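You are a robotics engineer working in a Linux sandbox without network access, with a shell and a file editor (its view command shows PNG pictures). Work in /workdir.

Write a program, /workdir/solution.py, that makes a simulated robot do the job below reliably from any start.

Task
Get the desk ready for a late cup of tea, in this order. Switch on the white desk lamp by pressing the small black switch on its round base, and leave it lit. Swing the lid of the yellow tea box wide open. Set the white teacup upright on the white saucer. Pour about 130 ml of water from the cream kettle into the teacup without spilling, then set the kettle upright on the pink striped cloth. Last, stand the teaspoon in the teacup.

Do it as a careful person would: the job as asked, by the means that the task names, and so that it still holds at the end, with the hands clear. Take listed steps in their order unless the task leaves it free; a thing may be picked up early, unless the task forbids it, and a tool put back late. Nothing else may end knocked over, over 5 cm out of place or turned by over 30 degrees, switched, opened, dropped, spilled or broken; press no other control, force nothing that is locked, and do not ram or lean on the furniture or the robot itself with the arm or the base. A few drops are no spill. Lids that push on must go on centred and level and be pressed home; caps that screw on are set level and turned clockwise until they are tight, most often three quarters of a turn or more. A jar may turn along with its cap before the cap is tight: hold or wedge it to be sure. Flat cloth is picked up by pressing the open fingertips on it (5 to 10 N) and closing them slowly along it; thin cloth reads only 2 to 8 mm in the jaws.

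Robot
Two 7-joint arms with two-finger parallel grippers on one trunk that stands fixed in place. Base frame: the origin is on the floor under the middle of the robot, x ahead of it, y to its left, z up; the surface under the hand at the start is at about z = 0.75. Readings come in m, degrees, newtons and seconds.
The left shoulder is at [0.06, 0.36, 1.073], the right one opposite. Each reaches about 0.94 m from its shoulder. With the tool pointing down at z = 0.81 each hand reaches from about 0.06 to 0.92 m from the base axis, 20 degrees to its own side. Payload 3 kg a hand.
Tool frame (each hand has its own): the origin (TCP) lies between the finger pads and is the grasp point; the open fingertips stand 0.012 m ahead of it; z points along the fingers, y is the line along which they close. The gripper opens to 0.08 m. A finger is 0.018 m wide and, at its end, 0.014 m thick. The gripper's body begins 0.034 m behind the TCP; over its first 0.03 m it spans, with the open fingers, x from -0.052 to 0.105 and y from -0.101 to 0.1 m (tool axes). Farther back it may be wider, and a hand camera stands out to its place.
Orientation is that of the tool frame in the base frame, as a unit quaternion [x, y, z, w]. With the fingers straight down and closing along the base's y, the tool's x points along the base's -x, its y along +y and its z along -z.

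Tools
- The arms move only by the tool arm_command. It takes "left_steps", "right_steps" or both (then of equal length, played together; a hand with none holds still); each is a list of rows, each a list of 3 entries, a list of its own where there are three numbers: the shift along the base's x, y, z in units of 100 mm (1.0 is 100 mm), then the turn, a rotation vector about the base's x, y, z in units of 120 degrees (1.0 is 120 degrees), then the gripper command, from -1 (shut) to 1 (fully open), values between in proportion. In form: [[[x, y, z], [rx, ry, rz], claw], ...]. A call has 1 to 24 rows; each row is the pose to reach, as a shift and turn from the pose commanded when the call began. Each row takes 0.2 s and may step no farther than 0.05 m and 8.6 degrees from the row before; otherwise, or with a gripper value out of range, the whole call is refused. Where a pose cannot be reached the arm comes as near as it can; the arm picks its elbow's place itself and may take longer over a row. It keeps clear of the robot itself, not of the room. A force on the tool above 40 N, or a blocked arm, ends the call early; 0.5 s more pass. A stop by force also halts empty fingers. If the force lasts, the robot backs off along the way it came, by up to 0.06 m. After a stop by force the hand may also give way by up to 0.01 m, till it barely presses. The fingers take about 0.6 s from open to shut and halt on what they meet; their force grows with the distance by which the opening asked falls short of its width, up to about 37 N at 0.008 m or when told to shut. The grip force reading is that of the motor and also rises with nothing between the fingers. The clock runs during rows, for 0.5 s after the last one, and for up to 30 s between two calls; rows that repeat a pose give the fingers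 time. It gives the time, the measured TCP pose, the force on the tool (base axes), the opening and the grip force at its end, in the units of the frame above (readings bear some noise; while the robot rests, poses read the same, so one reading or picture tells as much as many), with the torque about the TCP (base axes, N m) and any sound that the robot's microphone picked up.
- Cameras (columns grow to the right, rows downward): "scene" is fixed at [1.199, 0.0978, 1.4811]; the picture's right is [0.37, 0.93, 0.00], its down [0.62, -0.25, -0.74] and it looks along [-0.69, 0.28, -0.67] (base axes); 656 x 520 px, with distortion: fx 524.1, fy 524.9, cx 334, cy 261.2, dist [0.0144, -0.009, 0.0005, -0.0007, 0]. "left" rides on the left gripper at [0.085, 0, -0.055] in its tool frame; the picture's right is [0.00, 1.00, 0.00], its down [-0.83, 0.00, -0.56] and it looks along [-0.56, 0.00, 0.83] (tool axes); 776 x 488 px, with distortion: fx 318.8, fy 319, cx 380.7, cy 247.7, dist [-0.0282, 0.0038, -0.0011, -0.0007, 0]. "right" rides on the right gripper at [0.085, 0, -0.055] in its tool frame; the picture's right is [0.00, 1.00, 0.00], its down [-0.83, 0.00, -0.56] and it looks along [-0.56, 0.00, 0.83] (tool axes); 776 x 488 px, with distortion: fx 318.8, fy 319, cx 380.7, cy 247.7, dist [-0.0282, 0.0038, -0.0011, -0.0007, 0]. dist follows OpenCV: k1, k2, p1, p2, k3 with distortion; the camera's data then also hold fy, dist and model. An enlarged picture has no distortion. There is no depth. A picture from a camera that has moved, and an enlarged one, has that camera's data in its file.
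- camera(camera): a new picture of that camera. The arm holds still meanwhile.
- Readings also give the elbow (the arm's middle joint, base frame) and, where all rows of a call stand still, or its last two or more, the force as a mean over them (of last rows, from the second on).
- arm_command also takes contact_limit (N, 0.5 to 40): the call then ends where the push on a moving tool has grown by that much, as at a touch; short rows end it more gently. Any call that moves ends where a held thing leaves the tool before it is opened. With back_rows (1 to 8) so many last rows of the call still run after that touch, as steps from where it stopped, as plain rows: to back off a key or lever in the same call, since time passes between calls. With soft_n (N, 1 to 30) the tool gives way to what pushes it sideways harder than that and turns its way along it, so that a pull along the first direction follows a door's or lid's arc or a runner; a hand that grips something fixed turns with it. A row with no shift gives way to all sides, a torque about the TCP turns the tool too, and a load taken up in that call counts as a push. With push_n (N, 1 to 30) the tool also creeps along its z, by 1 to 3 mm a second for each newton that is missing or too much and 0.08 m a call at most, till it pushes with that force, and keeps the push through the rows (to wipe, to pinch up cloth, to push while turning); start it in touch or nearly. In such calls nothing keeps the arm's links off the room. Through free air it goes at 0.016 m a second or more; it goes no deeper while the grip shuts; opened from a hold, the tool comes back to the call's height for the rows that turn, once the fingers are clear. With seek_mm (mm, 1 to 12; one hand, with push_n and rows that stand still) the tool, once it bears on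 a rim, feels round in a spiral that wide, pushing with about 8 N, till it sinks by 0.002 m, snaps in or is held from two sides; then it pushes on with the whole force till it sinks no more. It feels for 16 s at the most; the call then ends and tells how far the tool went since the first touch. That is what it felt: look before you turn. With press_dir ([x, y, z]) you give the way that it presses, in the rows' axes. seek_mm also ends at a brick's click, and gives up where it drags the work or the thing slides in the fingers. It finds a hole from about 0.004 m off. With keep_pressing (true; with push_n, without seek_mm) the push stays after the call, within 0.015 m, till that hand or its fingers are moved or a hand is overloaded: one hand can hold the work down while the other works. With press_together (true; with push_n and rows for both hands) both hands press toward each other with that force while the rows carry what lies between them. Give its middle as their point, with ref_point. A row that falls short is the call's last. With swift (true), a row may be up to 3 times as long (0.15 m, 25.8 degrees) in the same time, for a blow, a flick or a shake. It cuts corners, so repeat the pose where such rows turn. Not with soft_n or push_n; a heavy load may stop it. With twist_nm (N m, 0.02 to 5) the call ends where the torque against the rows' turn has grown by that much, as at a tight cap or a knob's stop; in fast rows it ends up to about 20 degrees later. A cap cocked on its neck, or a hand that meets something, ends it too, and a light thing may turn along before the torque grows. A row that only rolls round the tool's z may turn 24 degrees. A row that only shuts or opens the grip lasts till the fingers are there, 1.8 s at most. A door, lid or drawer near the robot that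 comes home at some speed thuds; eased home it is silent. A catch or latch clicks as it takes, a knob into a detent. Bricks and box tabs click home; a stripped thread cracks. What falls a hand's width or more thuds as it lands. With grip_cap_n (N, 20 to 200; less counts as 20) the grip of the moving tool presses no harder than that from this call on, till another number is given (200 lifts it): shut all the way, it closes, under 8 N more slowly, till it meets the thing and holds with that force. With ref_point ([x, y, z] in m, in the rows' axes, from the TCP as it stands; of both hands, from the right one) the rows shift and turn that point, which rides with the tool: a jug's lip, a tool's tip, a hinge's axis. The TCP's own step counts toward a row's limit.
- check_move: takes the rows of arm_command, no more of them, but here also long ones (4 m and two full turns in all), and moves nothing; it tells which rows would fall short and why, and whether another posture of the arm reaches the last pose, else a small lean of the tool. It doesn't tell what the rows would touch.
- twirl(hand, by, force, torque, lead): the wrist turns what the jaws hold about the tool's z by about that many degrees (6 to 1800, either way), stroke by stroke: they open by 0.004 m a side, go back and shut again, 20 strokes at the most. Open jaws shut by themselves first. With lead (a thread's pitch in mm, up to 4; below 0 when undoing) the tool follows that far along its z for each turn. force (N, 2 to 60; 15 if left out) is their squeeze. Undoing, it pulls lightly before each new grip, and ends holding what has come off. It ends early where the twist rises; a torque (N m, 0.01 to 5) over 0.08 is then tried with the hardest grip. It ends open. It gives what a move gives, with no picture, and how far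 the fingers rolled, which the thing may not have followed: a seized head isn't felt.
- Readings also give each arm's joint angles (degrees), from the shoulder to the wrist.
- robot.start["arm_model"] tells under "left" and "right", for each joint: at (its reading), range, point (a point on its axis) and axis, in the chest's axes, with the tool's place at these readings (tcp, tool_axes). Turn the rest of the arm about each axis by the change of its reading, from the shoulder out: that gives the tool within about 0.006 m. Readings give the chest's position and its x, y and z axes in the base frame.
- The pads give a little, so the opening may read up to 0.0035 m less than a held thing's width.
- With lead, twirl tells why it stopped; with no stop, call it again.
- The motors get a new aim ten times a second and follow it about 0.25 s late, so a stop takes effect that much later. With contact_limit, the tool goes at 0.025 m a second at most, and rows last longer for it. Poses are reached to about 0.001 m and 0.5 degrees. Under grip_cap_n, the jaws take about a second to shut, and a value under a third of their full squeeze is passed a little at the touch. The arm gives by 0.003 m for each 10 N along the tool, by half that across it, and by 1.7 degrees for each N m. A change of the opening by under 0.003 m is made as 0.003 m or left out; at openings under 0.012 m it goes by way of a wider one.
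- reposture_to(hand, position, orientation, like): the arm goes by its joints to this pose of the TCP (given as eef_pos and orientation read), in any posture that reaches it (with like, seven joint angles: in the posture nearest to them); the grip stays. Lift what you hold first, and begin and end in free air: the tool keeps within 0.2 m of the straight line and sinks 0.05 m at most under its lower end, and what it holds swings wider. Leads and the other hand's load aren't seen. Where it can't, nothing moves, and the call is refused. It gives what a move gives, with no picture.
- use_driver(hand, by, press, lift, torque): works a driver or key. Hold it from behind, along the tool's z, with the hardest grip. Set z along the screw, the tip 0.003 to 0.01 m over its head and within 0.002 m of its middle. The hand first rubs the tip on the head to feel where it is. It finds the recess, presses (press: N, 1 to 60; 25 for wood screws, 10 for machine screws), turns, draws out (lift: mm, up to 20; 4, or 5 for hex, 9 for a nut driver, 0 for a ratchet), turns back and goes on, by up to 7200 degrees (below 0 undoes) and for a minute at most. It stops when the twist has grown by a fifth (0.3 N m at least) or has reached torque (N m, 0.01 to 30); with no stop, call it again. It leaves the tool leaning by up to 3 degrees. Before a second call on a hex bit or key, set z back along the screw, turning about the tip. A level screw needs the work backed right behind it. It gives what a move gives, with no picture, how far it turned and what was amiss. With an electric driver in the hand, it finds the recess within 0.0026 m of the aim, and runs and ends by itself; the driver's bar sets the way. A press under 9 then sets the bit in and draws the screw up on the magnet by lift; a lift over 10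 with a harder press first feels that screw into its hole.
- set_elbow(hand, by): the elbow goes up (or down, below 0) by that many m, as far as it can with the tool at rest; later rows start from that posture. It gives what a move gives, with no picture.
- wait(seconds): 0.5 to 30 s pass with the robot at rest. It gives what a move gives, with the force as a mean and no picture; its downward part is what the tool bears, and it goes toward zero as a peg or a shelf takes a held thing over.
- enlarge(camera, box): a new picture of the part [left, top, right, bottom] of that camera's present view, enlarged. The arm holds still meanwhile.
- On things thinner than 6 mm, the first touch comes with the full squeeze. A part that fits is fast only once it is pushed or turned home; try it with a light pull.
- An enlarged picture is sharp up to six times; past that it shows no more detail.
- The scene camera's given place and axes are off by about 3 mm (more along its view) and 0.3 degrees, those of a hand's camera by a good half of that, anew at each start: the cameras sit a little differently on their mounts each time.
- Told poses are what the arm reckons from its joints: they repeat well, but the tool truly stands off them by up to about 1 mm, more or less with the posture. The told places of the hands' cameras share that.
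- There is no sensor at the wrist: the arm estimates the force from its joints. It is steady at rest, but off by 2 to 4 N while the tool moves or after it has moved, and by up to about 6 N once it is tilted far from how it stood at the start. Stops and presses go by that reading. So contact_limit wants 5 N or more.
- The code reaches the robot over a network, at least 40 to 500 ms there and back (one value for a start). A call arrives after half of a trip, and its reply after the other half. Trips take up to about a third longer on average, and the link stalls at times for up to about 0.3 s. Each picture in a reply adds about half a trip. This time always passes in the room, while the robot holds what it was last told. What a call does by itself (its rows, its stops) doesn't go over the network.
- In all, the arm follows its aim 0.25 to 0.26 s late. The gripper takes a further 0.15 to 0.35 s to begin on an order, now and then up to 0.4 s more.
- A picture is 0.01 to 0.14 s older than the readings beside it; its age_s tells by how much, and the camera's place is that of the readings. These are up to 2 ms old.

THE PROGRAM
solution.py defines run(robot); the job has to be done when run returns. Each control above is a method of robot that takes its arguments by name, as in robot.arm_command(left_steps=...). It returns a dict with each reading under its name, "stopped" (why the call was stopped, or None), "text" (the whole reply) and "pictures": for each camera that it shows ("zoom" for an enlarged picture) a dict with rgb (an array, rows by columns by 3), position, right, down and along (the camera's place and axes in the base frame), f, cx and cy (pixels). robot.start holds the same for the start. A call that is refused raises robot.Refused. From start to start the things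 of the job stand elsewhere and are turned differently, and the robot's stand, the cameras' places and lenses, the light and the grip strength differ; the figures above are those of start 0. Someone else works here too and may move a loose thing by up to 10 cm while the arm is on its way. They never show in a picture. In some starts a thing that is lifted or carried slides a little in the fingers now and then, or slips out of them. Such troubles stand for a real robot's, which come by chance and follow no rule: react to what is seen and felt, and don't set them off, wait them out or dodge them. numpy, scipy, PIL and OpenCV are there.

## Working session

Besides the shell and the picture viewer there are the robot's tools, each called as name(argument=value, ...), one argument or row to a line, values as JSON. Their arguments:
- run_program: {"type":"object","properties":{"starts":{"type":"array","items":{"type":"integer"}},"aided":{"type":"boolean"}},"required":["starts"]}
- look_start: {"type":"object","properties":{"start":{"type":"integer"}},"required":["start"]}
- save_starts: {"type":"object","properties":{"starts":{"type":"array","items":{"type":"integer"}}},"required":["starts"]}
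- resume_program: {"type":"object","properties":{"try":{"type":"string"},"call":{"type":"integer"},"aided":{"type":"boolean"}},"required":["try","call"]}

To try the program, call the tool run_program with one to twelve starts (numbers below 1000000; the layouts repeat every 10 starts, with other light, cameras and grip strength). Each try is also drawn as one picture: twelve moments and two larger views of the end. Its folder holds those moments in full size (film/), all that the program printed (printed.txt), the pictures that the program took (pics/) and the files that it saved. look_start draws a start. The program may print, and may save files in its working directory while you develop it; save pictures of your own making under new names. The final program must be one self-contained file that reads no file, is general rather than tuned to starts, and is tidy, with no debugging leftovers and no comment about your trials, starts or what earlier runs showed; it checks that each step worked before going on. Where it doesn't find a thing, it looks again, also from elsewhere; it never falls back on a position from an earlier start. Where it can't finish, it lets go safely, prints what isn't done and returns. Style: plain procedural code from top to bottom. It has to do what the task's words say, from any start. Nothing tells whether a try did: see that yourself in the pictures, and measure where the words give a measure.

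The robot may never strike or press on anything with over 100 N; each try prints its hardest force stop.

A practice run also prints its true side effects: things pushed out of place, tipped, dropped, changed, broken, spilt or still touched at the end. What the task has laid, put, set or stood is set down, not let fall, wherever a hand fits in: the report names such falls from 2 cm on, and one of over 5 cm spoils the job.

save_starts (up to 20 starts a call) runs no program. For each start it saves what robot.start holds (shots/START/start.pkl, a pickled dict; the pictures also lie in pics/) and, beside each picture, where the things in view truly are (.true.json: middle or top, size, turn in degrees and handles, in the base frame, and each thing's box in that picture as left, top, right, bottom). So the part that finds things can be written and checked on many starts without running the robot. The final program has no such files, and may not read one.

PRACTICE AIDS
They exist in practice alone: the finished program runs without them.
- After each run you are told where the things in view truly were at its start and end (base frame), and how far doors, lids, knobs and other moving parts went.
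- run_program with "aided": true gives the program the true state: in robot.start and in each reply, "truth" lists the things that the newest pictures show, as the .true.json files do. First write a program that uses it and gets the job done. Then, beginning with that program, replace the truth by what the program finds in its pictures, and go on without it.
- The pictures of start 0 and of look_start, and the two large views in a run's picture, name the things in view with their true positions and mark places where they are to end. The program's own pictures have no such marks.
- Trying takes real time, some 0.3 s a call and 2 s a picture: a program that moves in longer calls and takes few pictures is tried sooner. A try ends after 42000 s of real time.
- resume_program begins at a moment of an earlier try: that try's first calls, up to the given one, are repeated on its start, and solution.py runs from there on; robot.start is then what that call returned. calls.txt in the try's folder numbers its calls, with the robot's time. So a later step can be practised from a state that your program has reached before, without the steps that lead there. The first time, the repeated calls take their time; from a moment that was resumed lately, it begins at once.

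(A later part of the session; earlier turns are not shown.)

```bash
cd /workdir; ls dev dev/src; wc -l dev/src/*.py dev/*.py
```

```text
dev:
e20.py
exp.sh
grid.py
k0.py
kin0.py
lib0.py
mont.py
off.py
old
ovl.py
plans.py
src
stub.py
t1.py
tab.py
truth.py

dev/src:
a_core.py
b_arm.py
c_things.py
m_hands.py
n_steps.py
o_kettle.py
q_spoon.py
  112 dev/src/a_core.py
  402 dev/src/b_arm.py
   69 dev/src/c_things.py
  218 dev/src/m_hands.py
  137 dev/src/n_steps.py
  159 dev/src/o_kettle.py
   73 dev/src/q_spoon.py
   12 dev/e20.py
   22 dev/grid.py
   74 dev/k0.py
   13 dev/kin0.py
   56 dev/lib0.py
   17 dev/mont.py
   32 dev/off.py
   18 dev/ovl.py
   26 dev/plans.py
   46 dev/stub.py
   17 dev/t1.py
   10 dev/tab.py
   43 dev/truth.py
 1556 total
```

```bash
cd /workdir; cat dev/src/a_core.py dev/src/b_arm.py
```

```text
"""Get the desk ready for tea: lamp, tea box, cup, pour, kettle, spoon."""
from itertools import product

import cv2
import numpy as np
from scipy.optimize import least_squares
from scipy.spatial.transform import Rotation

HANDS = ("left", "right")
UP = np.array([0.0, 0.0, 1.0])
DESK = 0.75

# What the program knows as it runs: the robot, its last readings, the things found.
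state = {}


class Failed(Exception):
    """An attempt at a step did not work."""


# ---------------------------------------------------------------- geometry

def unit(v):
    v = np.asarray(v, float)
    return v / np.linalg.norm(v, axis=-1, keepdims=True)


def heading(angle):
    return np.array([np.cos(angle), np.sin(angle), 0.0])


def bearing(v):
    return float(np.arctan2(v[1], v[0]))


def wrap(angle):
    return (angle + np.pi) % (2 * np.pi) - np.pi


def spin(axis, angle):
    return Rotation.from_rotvec(unit(axis) * angle).as_matrix()


def turn_between(first, second):
    return Rotation.from_matrix(second @ np.swapaxes(first, -1, -2)).as_rotvec()


def tool_axes(fingers, closing):
    """The tool's orientation with its z along fingers and its y nearest to closing."""
    z = unit(fingers)
    y = unit(closing - z * (closing @ z))
    return np.column_stack([np.cross(y, z), y, z])


def between(first, second, step=0.02, angle=np.radians(5)):
    """Poses on the straight way from the first pose to the second, the first left out."""
    shift, turn = second[0] - first[0], turn_between(first[1], second[1])
    count = max(1, int(np.ceil(max(np.linalg.norm(shift) / step, np.linalg.norm(turn) / angle))))
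    parts = np.arange(1, count + 1) / count
    turns = Rotation.from_rotvec(parts[:, None] * turn).as_matrix()
    return [(first[0] + shift * part, rot @ first[1]) for part, rot in zip(parts, turns)]


def through(poses, step=0.02, angle=np.radians(5)):
    return [pose for a, b in zip(poses, poses[1:]) for pose in between(a, b, step, angle)]


def ring(radius, height, count, centre=(0.0, 0.0)):
    angles = np.arange(count) * 2 * np.pi / count
    return np.column_stack([centre[0] + radius * np.cos(angles), centre[1] + radius * np.sin(angles),
                            np.full(count, height)])


# A pose is a place and a matrix of axes.

def standing(place, yaw, height=0.0):
    return np.array([place[0], place[1], DESK + height]), spin(UP, yaw)


def yaw_of(pose):
    """Where the pose's x points, seen from above, however far it is tipped about its y."""
    return bearing(np.cross(pose[1][:, 1], UP))


def placed(points, pose):
    return np.asarray(points, float) @ pose[1].T + pose[0]


def joined(outer, inner):
    return placed(inner[0], outer), outer[1] @ inner[1]


def inverse(pose):
    return -pose[1].T @ pose[0], pose[1].T


def raised(pose, height):
    return pose[0] + height * UP, pose[1]


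def backed(pose, distance):
    return pose[0] - distance * pose[1][:, 2], pose[1]


def tipped(point, place, yaw, tilt):
    """The pose of a thing that has this point of its own at place, and its x end up by tilt."""
    axes = spin(UP, yaw) @ spin([0, 1, 0], -tilt)
    return place - axes @ point, axes


def near(first, second, distance, angle):
    return np.linalg.norm(first[0] - second[0]) < distance and np.linalg.norm(turn_between(first[1], second[1])) < angle

# ---------------------------------------------------------------- the arms' kinematics and bulk

# Balls that wrap an arm with all joints at zero: link, place from the shoulder, radius.
SHOULDER_BALLS = [
    [0, -0.03, 0, -0.28, 0.115], [0, 0, 0, -0.2, 0.07], [1, 0, 0, -0.12, 0.065], [1, 0, -0.07, 0, 0.065],
    [1, 0, -0.03, -0.03, 0.065], [2, 0, 0.07, 0, 0.065], [2, 0, 0.03, 0.05, 0.062], [2, 0, 0, 0.12, 0.062],
    [2, 0, 0, 0.18, 0.062]]
ELBOW_BALLS = [
    [3, 0, 0, 0.24, 0.062], [3, 0.04, 0.03, 0.28, 0.062], [3, 0.0825, 0.06, 0.316, 0.06], [3, 0.0825, 0.02, 0.316, 0.06],
    [4, 0.0825, -0.02, 0.316, 0.06], [4, 0.0825, -0.06, 0.316, 0.06], [4, 0.04, -0.03, 0.35, 0.062], [4, 0, 0, 0.4, 0.062],
    [5, 0, 0, 0.46, 0.062], [5, 0, 0.03, 0.51, 0.055], [5, 0, 0.07, 0.56, 0.04]]
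WRIST_BALLS = [
    [5, 0, 0.09, 0.61, 0.036], [5, 0, 0.09, 0.655, 0.04], [5, 0, 0.075, 0.7, 0.058], [5, 0, 0.03, 0.7, 0.055],
    [6, 0, -0.005, 0.7, 0.055], [6, -0.045, 0, 0.69, 0.05], [6, -0.088, 0, 0.66, 0.053],
    [6, -0.088, 0, 0.71, 0.052], [7, -0.088, 0, 0.765, 0.052]]
ARM_BALLS = np.array(SHOULDER_BALLS + ELBOW_BALLS + WRIST_BALLS)
# Balls that wrap a hand, in the tool frame.
HAND_BALLS = np.array(
    [[0, y, -0.072, 0.034] for y in np.linspace(-0.075, 0.075, 6)]
    + [[0, y, -0.047, 0.017] for y in np.linspace(-0.087, 0.087, 8)]
    + [[0, y, -0.128, 0.037] for y in (-0.062, 0.062)]
    + [[-0.038, y, z, 0.019] for y in (-0.009, 0.009) for z in (-0.052, -0.075)]
    + [[0.092, 0, -0.064, 0.025], [0.055, 0, -0.08, 0.016]])
JOINT_MARGIN = np.radians(7)


def learn_arms(start):
    """Put each arm's model into the base frame with all its joints at zero."""
    chest, axes = np.array(start["chest position"]), np.array(start["chest axes"]).T
    for hand in HANDS:
        model = start["arm_model"][hand]
        rot, shift, points, lines = axes, chest, [], []
        for point, axis, at in zip(np.array(model["point"]), unit(model["axis"]), model["at"]):
            points.append(rot @ point + shift)
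            lines.append(rot @ axis)
            back = spin(axis, -np.radians(at))
            rot, shift = rot @ back, shift + rot @ (point - back @ point)
        left, _, right = np.linalg.svd(rot @ np.array(model["tool_axes"]).T)
        cross = np.array([np.cross(np.eye(3), line) for line in lines])
        state[hand] = {"points": np.array(points), "axes": np.array(lines), "cross": cross,
                       "tcp": rot @ model["tcp"] + shift, "tool": left @ right,
                       "limits": np.radians(model["range"]).T, "opening": 0.08, "holds": None, "load": np.zeros((0, 4))}


def link_frames(hand, joints):
    """For postures (n, 7): how each link is turned (n, 8, 3, 3) and shifted (n, 8, 3)."""
    arm = state[hand]
    sin, cos = np.sin(joints)[..., None, None], np.cos(joints)[..., None, None]
    own = np.eye(3) + sin * arm["cross"] + (1 - cos) * (arm["cross"] @ arm["cross"])
    offset = arm["points"] - (own @ arm["points"][..., None])[..., 0]
    rots, shifts = np.empty((len(joints), 8, 3, 3)), np.zeros((len(joints), 8, 3))
    rots[:, 0] = np.eye(3)
    for i in range(7):
        rots[:, i + 1] = rots[:, i] @ own[:, i]
        shifts[:, i + 1] = shifts[:, i] + (rots[:, i] @ offset[:, i, :, None])[..., 0]
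    return rots, shifts


def tool_pose(hand, joints):
    rots, shifts = link_frames(hand, joints[None])
    return rots[0, 7] @ state[hand]["tcp"] + shifts[0, 7], rots[0, 7] @ state[hand]["tool"]


def step_towards(hand, joints, places, axes, most=0.35):
    """One least-norm step of each posture towards its pose; also gives how far off it was."""
    arm = state[hand]
    rots, shifts = link_frames(hand, joints)
    tcp, tool = rots[:, 7] @ arm["tcp"] + shifts[:, 7], rots[:, 7] @ arm["tool"]
    lines = (rots[:, :7] @ arm["axes"][..., None])[..., 0]
    points = (rots[:, :7] @ arm["points"][..., None])[..., 0] + shifts[:, :7]
    effect = np.concatenate([np.cross(lines, tcp[:, None] - points), 0.3 * lines], axis=2)
    error = np.concatenate([places - tcp, 0.3 * turn_between(tool, axes)], axis=1)
    normal = np.swapaxes(effect, 1, 2) @ effect + 1e-4 * np.eye(6)
    step = (effect @ np.linalg.solve(normal, error[..., None]))[..., 0]
    step /= np.maximum(1, np.abs(step).max(axis=1, keepdims=True) / most)
    return joints + step, np.linalg.norm(error, axis=1)


def limit_room(hand, joints):
    low, high = state[hand]["limits"]
    return np.minimum(joints - low, high - joints).min(axis=-1)


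def postures(hand, poses, seeds=40):
    """Postures that reach these poses, and for each the number of its pose."""
    low, high = state[hand]["limits"]
    which = np.repeat(np.arange(len(poses)), seeds)
    places, axes = (np.array([pose[i] for pose in poses])[which] for i in (0, 1))
    joints = state["random"].uniform(0.8 * low + 0.2 * high, 0.2 * low + 0.8 * high, (len(which), 7))
    joints[::seeds] = posture(hand)
    for _ in range(36):
        joints, error = step_towards(hand, joints, places, axes)
        joints = np.clip(joints, low + JOINT_MARGIN, high - JOINT_MARGIN)
    good = error < 5e-4
    return joints[good], which[good]


def follow(hand, joints, ways):
    """The postures (n, m, 7) that the arm takes along n ways of poses, and which ways it can go."""
    places, axes = (np.array([[pose[i] for pose in way] for way in ways]) for i in (0, 1))
    track, able = [joints], np.ones(len(joints), bool)
    for k in range(places.shape[1] - 1):
        shift, turn = places[:, k + 1] - places[:, k], turn_between(axes[:, k], axes[:, k + 1])
        count = int(max(np.linalg.norm(shift, axis=1).max() / 0.025, np.linalg.norm(turn, axis=1).max() / 0.12)) + 1
        for part in np.arange(1, count + 1) / count:
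            alive = np.flatnonzero(able)
            if len(alive) == 0:
                break
            aim = (places[alive, k] + part * shift[alive],
                   Rotation.from_rotvec(part * turn[alive]).as_matrix() @ axes[alive, k])
            reached = joints[alive]
            for _ in range(3):
                reached, error = step_towards(hand, reached, *aim)
            able[alive] = ((error < 1e-3) & (np.abs(reached - joints[alive]).max(axis=1) < 0.4)
                           & (limit_room(hand, reached) > 0.5 * JOINT_MARGIN))
            joints = joints.copy()
            joints[alive] = reached
            track.append(joints)
    return np.stack(track, axis=1), able


def tool_balls(opening):
    fingers = [[0, side * (opening / 2 + out), z, r] for side in (-1, 1)
               for out, z, r in ((0.007, 0.002, 0.011), (0.017, -0.02, 0.013))]
    return np.vstack([HAND_BALLS, fingers])


def arm_balls(hand, joints, opening=None, load=None):
    """Centres (n, m, 3) and radii of the balls round the arm, its hand and what that holds."""
    arm = state[hand]
    own = tool_balls(arm["opening"] if opening is None else opening)
    load = arm["load"] if load is None else load
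    own = np.concatenate([np.broadcast_to(part, (len(joints), *part.shape[-2:])) for part in (own, load)], axis=1)
    rots, shifts = link_frames(hand, joints)
    link = ARM_BALLS[:, 0].astype(int)
    centres = (rots[:, link] @ (ARM_BALLS[:, 1:4] + arm["points"][0])[..., None])[..., 0] + shifts[:, link]
    on_tool = (own[..., :3] @ arm["tool"].T + arm["tcp"]) @ np.swapaxes(rots[:, 7], 1, 2) + shifts[:, 7, None]
    return np.concatenate([centres, on_tool], axis=1), np.r_[ARM_BALLS[:, 4], own[0, :, 3]]


def cylinder_gap(points, foot, top, radius):
    length = np.linalg.norm(top - foot)
    offset = points - foot
    along = offset @ ((top - foot) / length)
    aside = np.sqrt(np.maximum(np.einsum("...i,...i", offset, offset) - along ** 2, 0)) - radius
    beyond = np.maximum(-along, along - length)
    return np.hypot(np.maximum(aside, 0), np.maximum(beyond, 0)) + np.minimum(np.maximum(aside, beyond), 0)


def ball_gap(first, first_radii, second, second_radii):
    squares = ((first ** 2).sum(-1)[..., None] + (second ** 2).sum(-1)[..., None, :]
               - 2 * first @ np.swapaxes(second, -1, -2))
    return (np.sqrt(np.maximum(squares, 0)) - first_radii[:, None] - second_radii).min(axis=(-1, -2))


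def room(hand, joints, touching=(), gone=(), floor=0.04, opening=None, load=None):
    """The least gap, for each posture, between the arm and the things, the desk and the robot.

    Fingers and load may touch the things named in touching, and the hand may come close to them;
    those in gone are not there. Hand and load keep floor over the desk; with None only the
    hand's body has to stay off it.
    """
    shape = joints.shape[:-1]
    joints = joints.reshape(-1, 7)
    if len(joints) > 600:
        own_loads = load is not None and load.ndim == 3
        return np.concatenate([
            room(hand, joints[i:i + 600], touching, gone, floor, opening, load[i:i + 600] if own_loads else load)
            for i in range(0, len(joints), 600)]).reshape(shape)
    centres, radii = arm_balls(hand, joints, opening, load)
    elbow, wrist, palm, fingers = np.cumsum([len(part) for part in (SHOULDER_BALLS, ELBOW_BALLS, WRIST_BALLS, HAND_BALLS)])
    height = centres[..., 2] - radii - DESK
    theirs, their_radii = arm_balls(other_hand(hand), posture(other_hand(hand))[None])
    gaps = [height[:, elbow:palm].min(axis=1) - 0.03, height[:, palm:fingers].min(axis=1) + 0.005,
            0.95 - (np.abs(centres[..., 1]) + radii).max(axis=1),
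            ball_gap(centres[:, wrist:], radii[wrist:], centres[:, :elbow], radii[:elbow]) - 0.015,
            ball_gap(centres[:, palm:], radii[palm:], centres[:, elbow:wrist], radii[elbow:wrist]) + 0.01,
            ball_gap(centres[:, elbow:], radii[elbow:], theirs[:, :elbow], their_radii[:elbow]) - 0.005,
            ball_gap(centres[:, elbow:], radii[elbow:], theirs[:, elbow:], their_radii[elbow:]) - 0.02]
    if floor is not None:
        gaps.append(height[:, palm:].min(axis=1) - floor + 0.015)
    least, most = centres.min(axis=0) - radii[:, None] - 0.05, centres.max(axis=0) + radii[:, None] + 0.05
    for name, cylinders in obstacles().items():
        for foot, top, radius in () if name in gone else cylinders:
            close = (most > np.minimum(foot, top) - radius) & (least < np.maximum(foot, top) + radius)
            close = np.flatnonzero(close.all(axis=1))
            close = close[(close >= elbow) & ((close < fingers) | (name not in touching))]
            if len(close):
                gap = cylinder_gap(centres[:, close], foot, top, radius) - radii[close]
                gaps.append(np.where((close >= palm) & (name in touching), 3 * gap + 0.012, gap).min(axis=1))
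    return np.min(gaps, axis=0).reshape(shape)


def other_hand(hand):
    return HANDS[1 - HANDS.index(hand)]


def joint_line(first, second):
    count = max(2, int(np.ceil(np.abs(second - first).max() / np.radians(2.5))) + 1)
    return np.linspace(first, second, count)


def find_route(hand, goal, margin=0.03):
    """Postures from the present one to the goal, with clear straight joint moves between them."""
    begin = posture(hand)
    ends = np.array([begin, goal])
    end_room = np.minimum(room(hand, ends) - 0.002, margin)

    def clear(first, second):
        line = joint_line(first, second)
        away = np.abs(line[:, None] - ends).max(axis=2)
        needed = np.minimum(margin, (end_room + 0.06 * away).min(axis=1))
        return bool((room(hand, line) >= needed).all())

    route = [begin, goal] if clear(begin, goal) else None
    low, high = state[hand]["limits"]
    trees = [[(begin, None)], [(goal, None)]]
    for attempt in range(3000):
        if route:
            break
        tree, other_tree = trees[attempt % 2], trees[1 - attempt % 2]
        aim = state["random"].uniform(low + JOINT_MARGIN, high - JOINT_MARGIN)
        if attempt % 4 < 2:
            aim = 0.6 * (begin + state["random"].uniform() * (goal - begin)) + 0.4 * aim
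        parent = min(tree, key=lambda node: np.abs(node[0] - aim).sum())
        aim = parent[0] + (aim - parent[0]) * min(1, state["random"].uniform(0.2, 1) / np.abs(aim - parent[0]).max())
        if not clear(parent[0], aim):
            continue
        tree.append((aim, parent))
        partner = min(other_tree, key=lambda node: np.abs(node[0] - aim).sum())
        if clear(aim, partner[0]):
            route = branch(tree[-1])[::-1] + branch(partner)
            route = route[::-1] if attempt % 2 else route
    if not route:
        return None
    for _ in range(4):
        route = route[:1] + [q for a, b in zip(route, route[1:]) for q in ((a + b) / 2, b)]
        short, i = route[:1], 0
        while i < len(route) - 1:
            i = next((j for j in range(len(route) - 1, i + 1, -1) if clear(route[i], route[j])), i + 1)
            short.append(route[i])
        route = short[::-1]
    return route


def branch(node):
    chain = []
    while node:
        chain.append(node[0])
        node = node[1]
    return chain


# ---------------------------------------------------------------- planning

# A plan is a dict: the hand, its first and its latest posture, its latest pose, its legs by
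# name, the ease of its tightest spot (1 is ample, 0 is touching) and its cost.

def worth(plan):
    return plan["ease"] - plan["cost"]


def ease_of(hand, track, gap):
    """How far a run of postures keeps from things, from joint limits and from a stretched arm."""
    limits = limit_room(hand, track).min(axis=-1) / np.radians(22)
    stretch = (track[..., 3].min(axis=-1) - np.radians(30)) / np.radians(25)
    return np.minimum(np.minimum(limits, stretch), np.minimum(gap / 0.025, 1))


def best_plans(plans, count):
    """The best plans of each hand, leaving out those that are all but the same as a better one."""
    kept = {hand: {} for hand in HANDS}
    for plan in sorted(plans, key=worth, reverse=True):
        if len(kept[plan["hand"]]) < count:
            kept[plan["hand"]].setdefault(tuple(np.round(np.r_[plan["first"], plan["joints"]] / 0.35)), plan)
    return sorted([plan for hand in HANDS for plan in kept[hand].values()], key=worth, reverse=True)


def open_plans(choices, hands=HANDS, count=120, seeds=16, **checks):
    """Plans that begin at one of the choices: dicts with a pose, a cost and what else is to be kept."""
    plans = []
    for hand in hands:
        joints, which = postures(hand, [choice["pose"] for choice in choices], seeds)
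        if len(joints) == 0:
            continue
        ease = ease_of(hand, joints[:, None], room(hand, joints, **checks))
        far = 0.015 * np.abs(joints - posture(hand)).sum(axis=1) + 0.15 * np.maximum(0, np.abs(joints[:, 1]) - 1)
        plans += [dict(choices[i], hand=hand, first=q, joints=q, ease=e, cost=choices[i].get("cost", 0) + c)
                  for q, i, e, c in zip(joints, which, ease, far) if e > 0]
    return best_plans(plans, count)


def plan_from_here(hand, **kept):
    return [dict(kept, hand=hand, first=posture(hand), joints=posture(hand), pose=pose_of(hand), ease=1.0, cost=0.0)]


def extend(plans, leg, options, count=30, **checks):
    """Add a leg to the plans. options(plan) lists dicts with a way of poses, a cost and what is to be kept."""
    longer = []
    for hand in HANDS:
        pairs = [(plan, option) for plan in plans if plan["hand"] == hand for option in options(plan)]
        if not pairs:
            continue
        track, able = follow(hand, np.array([plan["joints"] for plan, _ in pairs]),
                             [[plan["pose"], *option["way"]] for plan, option in pairs])
        if not able.any():
            continue
        pairs, track = [pair for pair, good in zip(pairs, able) if good], track[able]
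        settings = dict(checks)
        if callable(settings.get("load")):
            settings["load"] = np.repeat([checks["load"](plan) for plan, _ in pairs], track.shape[1], axis=0)
        gap = room(hand, track, **settings)
        # A tight spot at the very beginning is not this leg's fault.
        left_behind = np.clip(np.abs(track - track[:, :1]).sum(axis=2) / 0.5, 0, 1)
        gap += np.maximum(0.02 - gap[:, :1], 0) * (1 - left_behind)
        ease = ease_of(hand, track[:, 1:], gap.min(axis=1))
        effort = 0.01 * np.abs(np.diff(track, axis=1)).sum(axis=(1, 2))
        longer += [{**plan, **option, leg: option["way"], "pose": option["way"][-1], "joints": run[-1],
                    "ease": min(plan["ease"], e), "cost": plan["cost"] + option.get("cost", 0) + c}
                   for (plan, option), run, e, c in zip(pairs, track, ease, effort) if e > 0]
    return best_plans(longer, count)


# ---------------------------------------------------------------- moving

def note(reply):
    if "left_eef_pos" in reply:
        state["readings"] = reply
    return reply


def reading(hand, name):
    return np.array(state["readings"][hand + "_" + name], float)


def posture(hand):
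    return np.radians(reading(hand, "joint angles"))


def pose_of(hand):
    return reading(hand, "eef_pos"), Rotation.from_quat(reading(hand, "orientation")).as_matrix()


def play(hand, poses, **options):
    """Take the tool through these poses, one row each. Gives the reason if it was stopped."""
    claw = float(np.clip(state[hand]["opening"] / 0.04 - 1, -1, 1))
    for first in range(0, len(poses), 24):
        place, axes = pose_of(hand)
        rows = [[(10 * (p - place)).tolist(), (np.degrees(turn_between(axes, r)) / 120).tolist(), claw]
                for p, r in poses[first:first + 24]]
        stopped = note(state["robot"].arm_command(**{hand + "_steps": rows}, **options))["stopped"]
        if stopped:
            return stopped
    return None


def glide(hand, *poses, step=0.02, angle=np.radians(5), rest=1, **options):
    """Go straight from pose to pose. Gives the reason if it was stopped."""
    way = through([pose_of(hand), *poses], step, angle)
    return play(hand, way + way[-1:] * rest, **options)


def move(hand, *poses, **options):
    """Like glide, for a way that has to be free."""
    stopped = glide(hand, *poses, **options)
    if stopped or not near(pose_of(hand), poses[-1], 0.012, 0.09):
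        raise Failed(f"the {hand} hand did not get where it should ({stopped or 'out of reach'})")


def set_jaws(hand, opening, rows=4, **options):
    state[hand]["opening"] = opening
    play(hand, [pose_of(hand)] * rows, **options)
    return float(reading(hand, "width"))


def swing(hand, goal, depth=0):
    """One straight joint move, halved where the robot finds it too wide."""
    place, axes = tool_pose(hand, goal)
    try:
        reply = note(state["robot"].reposture_to(hand=hand, position=place.tolist(), like=np.degrees(goal).tolist(),
                                                 orientation=Rotation.from_matrix(axes).as_quat().tolist()))
    except state["robot"].Refused as refusal:
        if depth == 3:
            raise Failed(f"the {hand} arm could not change its posture ({refusal})")
        swing(hand, (posture(hand) + goal) / 2, depth + 1)
        swing(hand, goal, depth + 1)
        return
    if reply["stopped"]:
        raise Failed(f"the {hand} arm was stopped on its way ({reply['stopped']})")


def travel(hand, goal):
    """Take the arm through free air to a posture."""
    route = find_route(hand, goal) or find_route(hand, goal, 0.012)
    if not route:
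        raise Failed(f"no free way for the {hand} arm")
    for first, second in zip(route, route[1:]):
        pieces = int(np.ceil(np.abs(second - first).max() / np.radians(70)))
        for joints in np.linspace(first, second, pieces + 1)[1:]:
            swing(hand, joints)
```

```bash
cd /workdir; cat dev/src/c_things.py dev/src/m_hands.py
```

```text
# ---------------------------------------------------------------- the things' bulk

# Each thing has its own frame: z up from its foot, x towards the handle, the spoon's bowl, the
# box's opening edge or the lamp's shade. Cylinders are given by their two ends and their radius.
BULK = {
    "kettle": [((0, 0, 0), (0, 0, 0.06), 0.079), ((0, 0, 0.06), (0, 0, 0.12), 0.074),
               ((0, 0, 0.12), (0, 0, 0.165), 0.069), ((0, 0, 0.165), (0, 0, 0.206), 0.064),
               ((-0.06, 0, 0.17), (-0.06, 0, 0.199), 0.022), ((-0.015, 0, 0.2), (-0.015, 0, 0.229), 0.014),
               ((0.06, 0, 0.181), (0.125, 0, 0.181), 0.013), ((0.129, 0, 0.04), (0.124, 0, 0.18), 0.014),
               ((0.07, 0, 0.04), (0.125, 0, 0.05), 0.014), ((0.053, -0.092, 0.01), (0.053, -0.092, 0.028), 0.02)],
    "cup": [((0, 0, 0), (0, 0, 0.063), 0.044), ((0.056, 0, 0.01), (0.056, 0, 0.057), 0.014)],
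    "saucer": [((0, 0, 0), (0, 0, 0.021), 0.076)],
    "box": [((0, y, 0), (0, y, 0.051), 0.039) for y in (-0.022, 0.022)],
    "lid": [((-0.045, y, 0.05), (-0.045, y, 0.112), 0.022) for y in (-0.03, 0, 0.03)],
    "lamp base": [((0, 0, 0), (0, 0, 0.02), 0.087)],
    "lamp": [((0, 0, 0), (0, 0, 0.06), 0.022), ((0, 0, 0.04), (-0.047, 0, 0.28), 0.026),
             ((-0.055, 0, 0.26), (0.18, 0, 0.41), 0.026), ((0.175, 0, 0.455), (0.2, 0, 0.38), 0.04),
             ((0.203, 0, 0.385), (0.226, 0, 0.32), 0.078)],
}
TRUNK = [(np.array([-0.05, 0, 0.6]), np.array([-0.05, 0, 1.9]), 0.06)]
# Balls that wrap a thing that is carried.
LOADS = {
    "kettle": np.array([[*p, 0.011] for p in ring(0.068, 0.01, 22)] + [[*p, 0.012] for p in ring(0.05, 0.19, 12)]
                       + [[0, 0, 0.072, 0.073], [0, 0, 0.105, 0.07], [0, 0, 0.14, 0.066], [-0.068, 0, 0.188, 0.011],
                          [-0.015, 0, 0.216, 0.013], [0.053, -0.092, 0.02, 0.02], [0.1, 0, 0.04, 0.014]]
                       + [[0.127, 0, z, 0.015] for z in (0.05, 0.08, 0.11, 0.14, 0.17)]),
    "cup": np.array([[0, 0, 0.038, 0.04], [0.054, 0, 0.038, 0.016]] + [[*p, 0.008] for p in ring(0.037, 0.056, 10)]),
    "spoon": np.array([[x, 0, 0.006, 0.005] for x in (-0.066, -0.045, 0, 0.02)] + [[x, 0, 0.008, 0.011] for x in (0.04, 0.058)]),
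}
# What the jaws read when they hold a thing, and how far they are opened to take it.
WIDTHS = {"kettle": (0.018, 0.028), "cup": (0.0015, 0.009), "spoon": (0.001, 0.012)}
OPENINGS = {"kettle": 0.046, "cup": 0.03, "spoon": 0.024}

SWITCH = np.array([0.029, 0.0466, 0.025])
HINGE = np.array([-0.03, 0, 0.05])
WELL = 0.006
SPOUT = np.array([-0.079, 0, 0.196])
TOE = np.array([-0.071, 0, 0])
SPOON_TIP = np.array([0.07, 0, 0.008])


def obstacles():
    """The cylinders, in the base frame, of all that stands about and is not in a hand."""
    things = dict(state["things"])
    things["lamp base"] = things.get("lamp")
    things["lid"] = things.get("box") if state["lid open"] else None
    cylinders = {"trunk": TRUNK}
    for name, shape in BULK.items():
        if things.get(name) is not None and name not in (state["left"]["holds"], state["right"]["holds"]):
            cylinders[name] = [(*placed([foot, top], things[name]), radius) for foot, top, radius in shape]
    return cylinders


def load_of(name, grip):
    """The thing's balls in the tool frame; grip is the tool's pose in the thing's frame."""
    return np.column_stack([placed(LOADS[name][:, :3], inverse(grip)), LOADS[name][:, 3]])


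def sight_gap(eyes, points, centres, radii):
    """How far the lines from the eyes to the points pass from the nearest ball: (eyes, points)."""
    rays = points[None] - eyes[:, None]
    lengths = np.linalg.norm(rays, axis=-1, keepdims=True)
    offsets = centres[None] - eyes[:, None]
    along = (rays / lengths) @ np.swapaxes(offsets, 1, 2)
    beyond = along - np.clip(along, 0, lengths)
    squares = (offsets ** 2).sum(axis=-1)[:, None] - along ** 2 + beyond ** 2
    return (np.sqrt(np.maximum(squares, 0)) - radii).min(axis=-1)


# ---------------------------------------------------------------- what the steps share

def camera_pose(eye, target, down):
    """The tool's pose that puts its camera at eye, looking at target, with this way down in the picture."""
    along = unit(target - eye)
    down = unit(down - along * (down @ along))
    axes = np.column_stack([np.cross(down, along), down, along]) @ CAMERA_AXES.T
    return eye - axes @ CAMERA_PLACE, axes


def lookouts(hand, eyes, target, cost):
    """Plans, best first, that point the hand's camera at target and leave the scene camera its view."""
    choices = []
    for eye in eyes:
        across = unit(np.cross(UP, target - eye) + 1e-6)
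        choices += [dict(pose=camera_pose(eye, target, down), cost=cost(eye) + extra)
                    for down, extra in ((UP + 0.1 * np.cross(across, UP), 0), (across, 0.1), (-across, 0.1))]
    plans = open_plans(choices, hands=(hand,), seeds=6, floor=0.1)
    watched = np.array([target] + [pose[0] + 0.04 * UP for pose in state["things"].values()])
    for plan in plans:
        centres, radii = arm_balls(hand, plan["first"][None])
        hidden = sight_gap(state["scene eye"][None], watched, centres[0], radii)[0] < 0.05
        plan["cost"] += 0.3 * hidden[0] + 0.15 * hidden[1:].sum()
    return sorted(plans, key=worth, reverse=True)


def go_home(hand):
    """Take the arm high up on its own side, where its camera overlooks the desk."""
    arm = state[hand]
    if "home" not in arm:
        side = 1 if hand == "left" else -1
        known = [pose[0] for pose in state["things"].values()] or [np.array([0.55, 0, DESK])]
        eyes = [np.array([x, side * y, z]) for x in (0.15, 0.25, 0.35) for y in (0.5, 0.58, 0.66) for z in (1.3, 1.4)]
        plans = lookouts(hand, eyes, np.mean(known, axis=0), lambda eye: eye[0] - abs(eye[1]))
        if not plans:
            raise Failed(f"no resting place for the {hand} arm")
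        arm["home"] = plans[0]["first"]
    if np.abs(posture(hand) - arm["home"]).max() > 0.1:
        travel(hand, arm["home"])


def best(plans, what):
    if not plans:
        raise Failed(f"no way to {what}")
    return plans[0]


def approach(name, planner, plans=None):
    """Take a hand to where its plan begins, and look at the thing from there and from each of the plan's stations.

    Gives the plan and a function that moves a planned pose along with where the thing turned out to be.
    """
    for _ in range(5):
        plan, thought = best(plans or planner(), f"get at the {name}"), state["things"][name]
        hand, way_back, plans = plan["hand"], [], None

        def follow_thing(pose):
            return joined(state["things"][name], joined(inverse(thought), pose))

        set_jaws(hand, plan["opening"])
        travel(hand, plan["first"])
        for station in [None, *plan.get("stations", ())]:
            if station is not None:
                way_back.insert(0, pose_of(hand))
                move(hand, follow_thing(station))
            if not look_closely(name, hand) or not near(follow_thing(plan["aim"]), plan["aim"], 0.02, np.radians(15)):
                break
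        else:
            return plan, follow_thing
        if way_back:
            move(hand, *way_back)
        go_home(hand)
        survey(name)
    raise Failed(f"the {name} was never where it had been seen")


def plan_grasp(name, grips, stations=((0.07, 0),)):
    """Plans that end with the open fingers round the thing.

    A grip is the tool's pose in the thing's frame, with a cost. A station lies so far back and up from it.
    """
    choices = []
    for grip, cost in grips:
        aim = joined(state["things"][name], grip)
        first, *others = [raised(backed(aim, back), up) for back, up in stations]
        choices.append(dict(pose=first, stations=others, aim=aim, grip=grip, opening=OPENINGS[name], cost=cost))
    plans = open_plans(choices, seeds=max(16, 500 // len(choices)), opening=OPENINGS[name])
    return extend(plans, "in", lambda plan: [dict(way=[*plan["stations"], plan["aim"]])],
                  touching=(name,), floor=None, opening=OPENINGS[name])


def plan_carry(plans, name, leg, options, count=30, touching=()):
    """Add a leg with the thing in the hand; options(plan, its pose) lists dicts with the thing's stops."""
    def tool_options(plan):
        return [{**option, leg + " stops": option["stops"], "way": [joined(stop, plan["grip"]) for stop in option["stops"]]}
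                for option in options(plan, joined(plan["pose"], inverse(plan["grip"])))]

    return extend(plans, leg, tool_options, count, touching=touching, gone=(name,), floor=None,
                  opening=np.mean(WIDTHS[name]), load=lambda plan: load_of(name, plan["grip"]))


def plan_release(plans, name, touching=()):
    return extend(plans, "out", lambda plan: [dict(way=[backed(plan["pose"], 0.07)])],
                  touching=touching, gone=(name,), floor=None, opening=OPENINGS[name])


def plan_held(hand):
    return plan_from_here(hand, grip=state[hand]["grip"])


def grasp(name, planner, plans=None):
    """Take a thing in the fingers. Gives the plan and the function that fits its poses to the thing."""
    plan, follow_thing = approach(name, planner, plans)
    hand, aim = plan["hand"], follow_thing(plan["aim"])
    if name == "spoon":
        move(hand, raised(aim, 0.008), step=0.01, contact_limit=10)
        if glide(hand, raised(aim, -0.005), step=0.001, contact_limit=6):
            move(hand, raised(pose_of(hand), 0.0015))
    else:
        move(hand, aim, step=0.008, contact_limit=10)
    if not WIDTHS[name][0] < set_jaws(hand, 0) < WIDTHS[name][1]:
        set_jaws(hand, OPENINGS[name])
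        raise Failed(f"the fingers missed the {name}")
    grip = joined(inverse(state["things"][name]), pose_of(hand))
    state[hand].update(holds=name, trail=[pose_of(hand)], grip=grip, load=load_of(name, grip))
    return plan, follow_thing


def check_hold(hand):
    """Make sure that the thing is still in the fingers, and see how it sits in them now."""
    arm = state[hand]
    name = arm["holds"]
    if not WIDTHS[name][0] < reading(hand, "width") < WIDTHS[name][1]:
        arm["trail"] = []
        raise Failed(f"the {name} slipped out of the fingers")
    look_at_load(hand)
    arm["load"] = load_of(name, arm["grip"])


def held_pose(hand):
    return joined(pose_of(hand), inverse(state[hand]["grip"]))


def carry(hand, *poses, **options):
    """Take what the hand holds through these poses of its own, on a way that has to be free."""
    way = [joined(pose, state[hand]["grip"]) for pose in poses]
    move(hand, *way, **options)
    state[hand]["trail"] += way


def lower(hand, pose, spare=0.008):
    """Let what the hand holds down on to its pose, or that much deeper, until it touches."""
    glide(hand, raised(joined(pose, state[hand]["grip"]), -spare), step=0.0015, contact_limit=6)


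def let_go(hand):
    """Open the fingers and draw them back."""
    arm = state[hand]
    name = arm["holds"]
    state["things"][name] = held_pose(hand)
    arm.update(holds=None, load=np.zeros((0, 4)), trail=[])
    set_jaws(hand, OPENINGS[name], rows=5)
    move(hand, backed(pose_of(hand), 0.07), step=0.008)


def withdraw(hand):
    """After a failed attempt: put back what the hand holds, the way it came, and take the hand clear."""
    arm = state[hand]
    if arm["holds"]:
        if arm["trail"]:
            glide(hand, *arm["trail"][::-1], step=0.008, angle=0.04, contact_limit=20)
        let_go(hand)
    elif room(hand, posture(hand)[None])[0] < 0.015:
        glide(hand, backed(pose_of(hand), 0.06), step=0.008, contact_limit=15)
    go_home(hand)


def plan_shift(name, grasps, ways, planner, least):
    """Plans to set a thing elsewhere, by one of the ways, where the planner finds more ease than least."""
    was, chosen = state["things"][name], []
    for stops in ways:
        plans = plan_release(plan_carry(grasps, name, "shift", lambda plan, pose: [dict(stops=stops)]), name)
        if plans:
            state["things"][name] = stops[-1]
            ease = min(plans[0]["ease"] + 0.3, max([plan["ease"] for plan in planner()], default=0))
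            state["things"][name] = was
            if ease > least + 0.1:
                least, chosen = ease, plans
        if least > 0.6:
            break
    return chosen


def make_room(planner, name, shift_planner, wanted):
    """The planner's plans; while they have less ease than wanted, the named thing is shifted first."""
    plans = planner()
    for _ in range(2):
        ease = plans[0]["ease"] if plans else 0
        shifts = shift_planner(ease) if ease < wanted and name in state["things"] else []
        if not shifts:
            break
        plan, follow_thing = grasp(name, lambda: shift_planner(0), shifts)
        hand, stops = plan["hand"], [follow_thing(stop) for stop in plan["shift stops"]]
        if name == "kettle":
            carry(hand, *stops, step=0.008, angle=0.06, rest=2)
        else:
            carry(hand, *stops[:-1], raised(stops[-1], 0.008), step=0.012, angle=0.08)
            check_hold(hand)
            lower(hand, stops[-1], spare=0.005)
        let_go(hand)
        seen = look_closely(name, hand)
        go_home(hand)
        if not seen:
            survey(name)
        plans = planner()
    return plans
```

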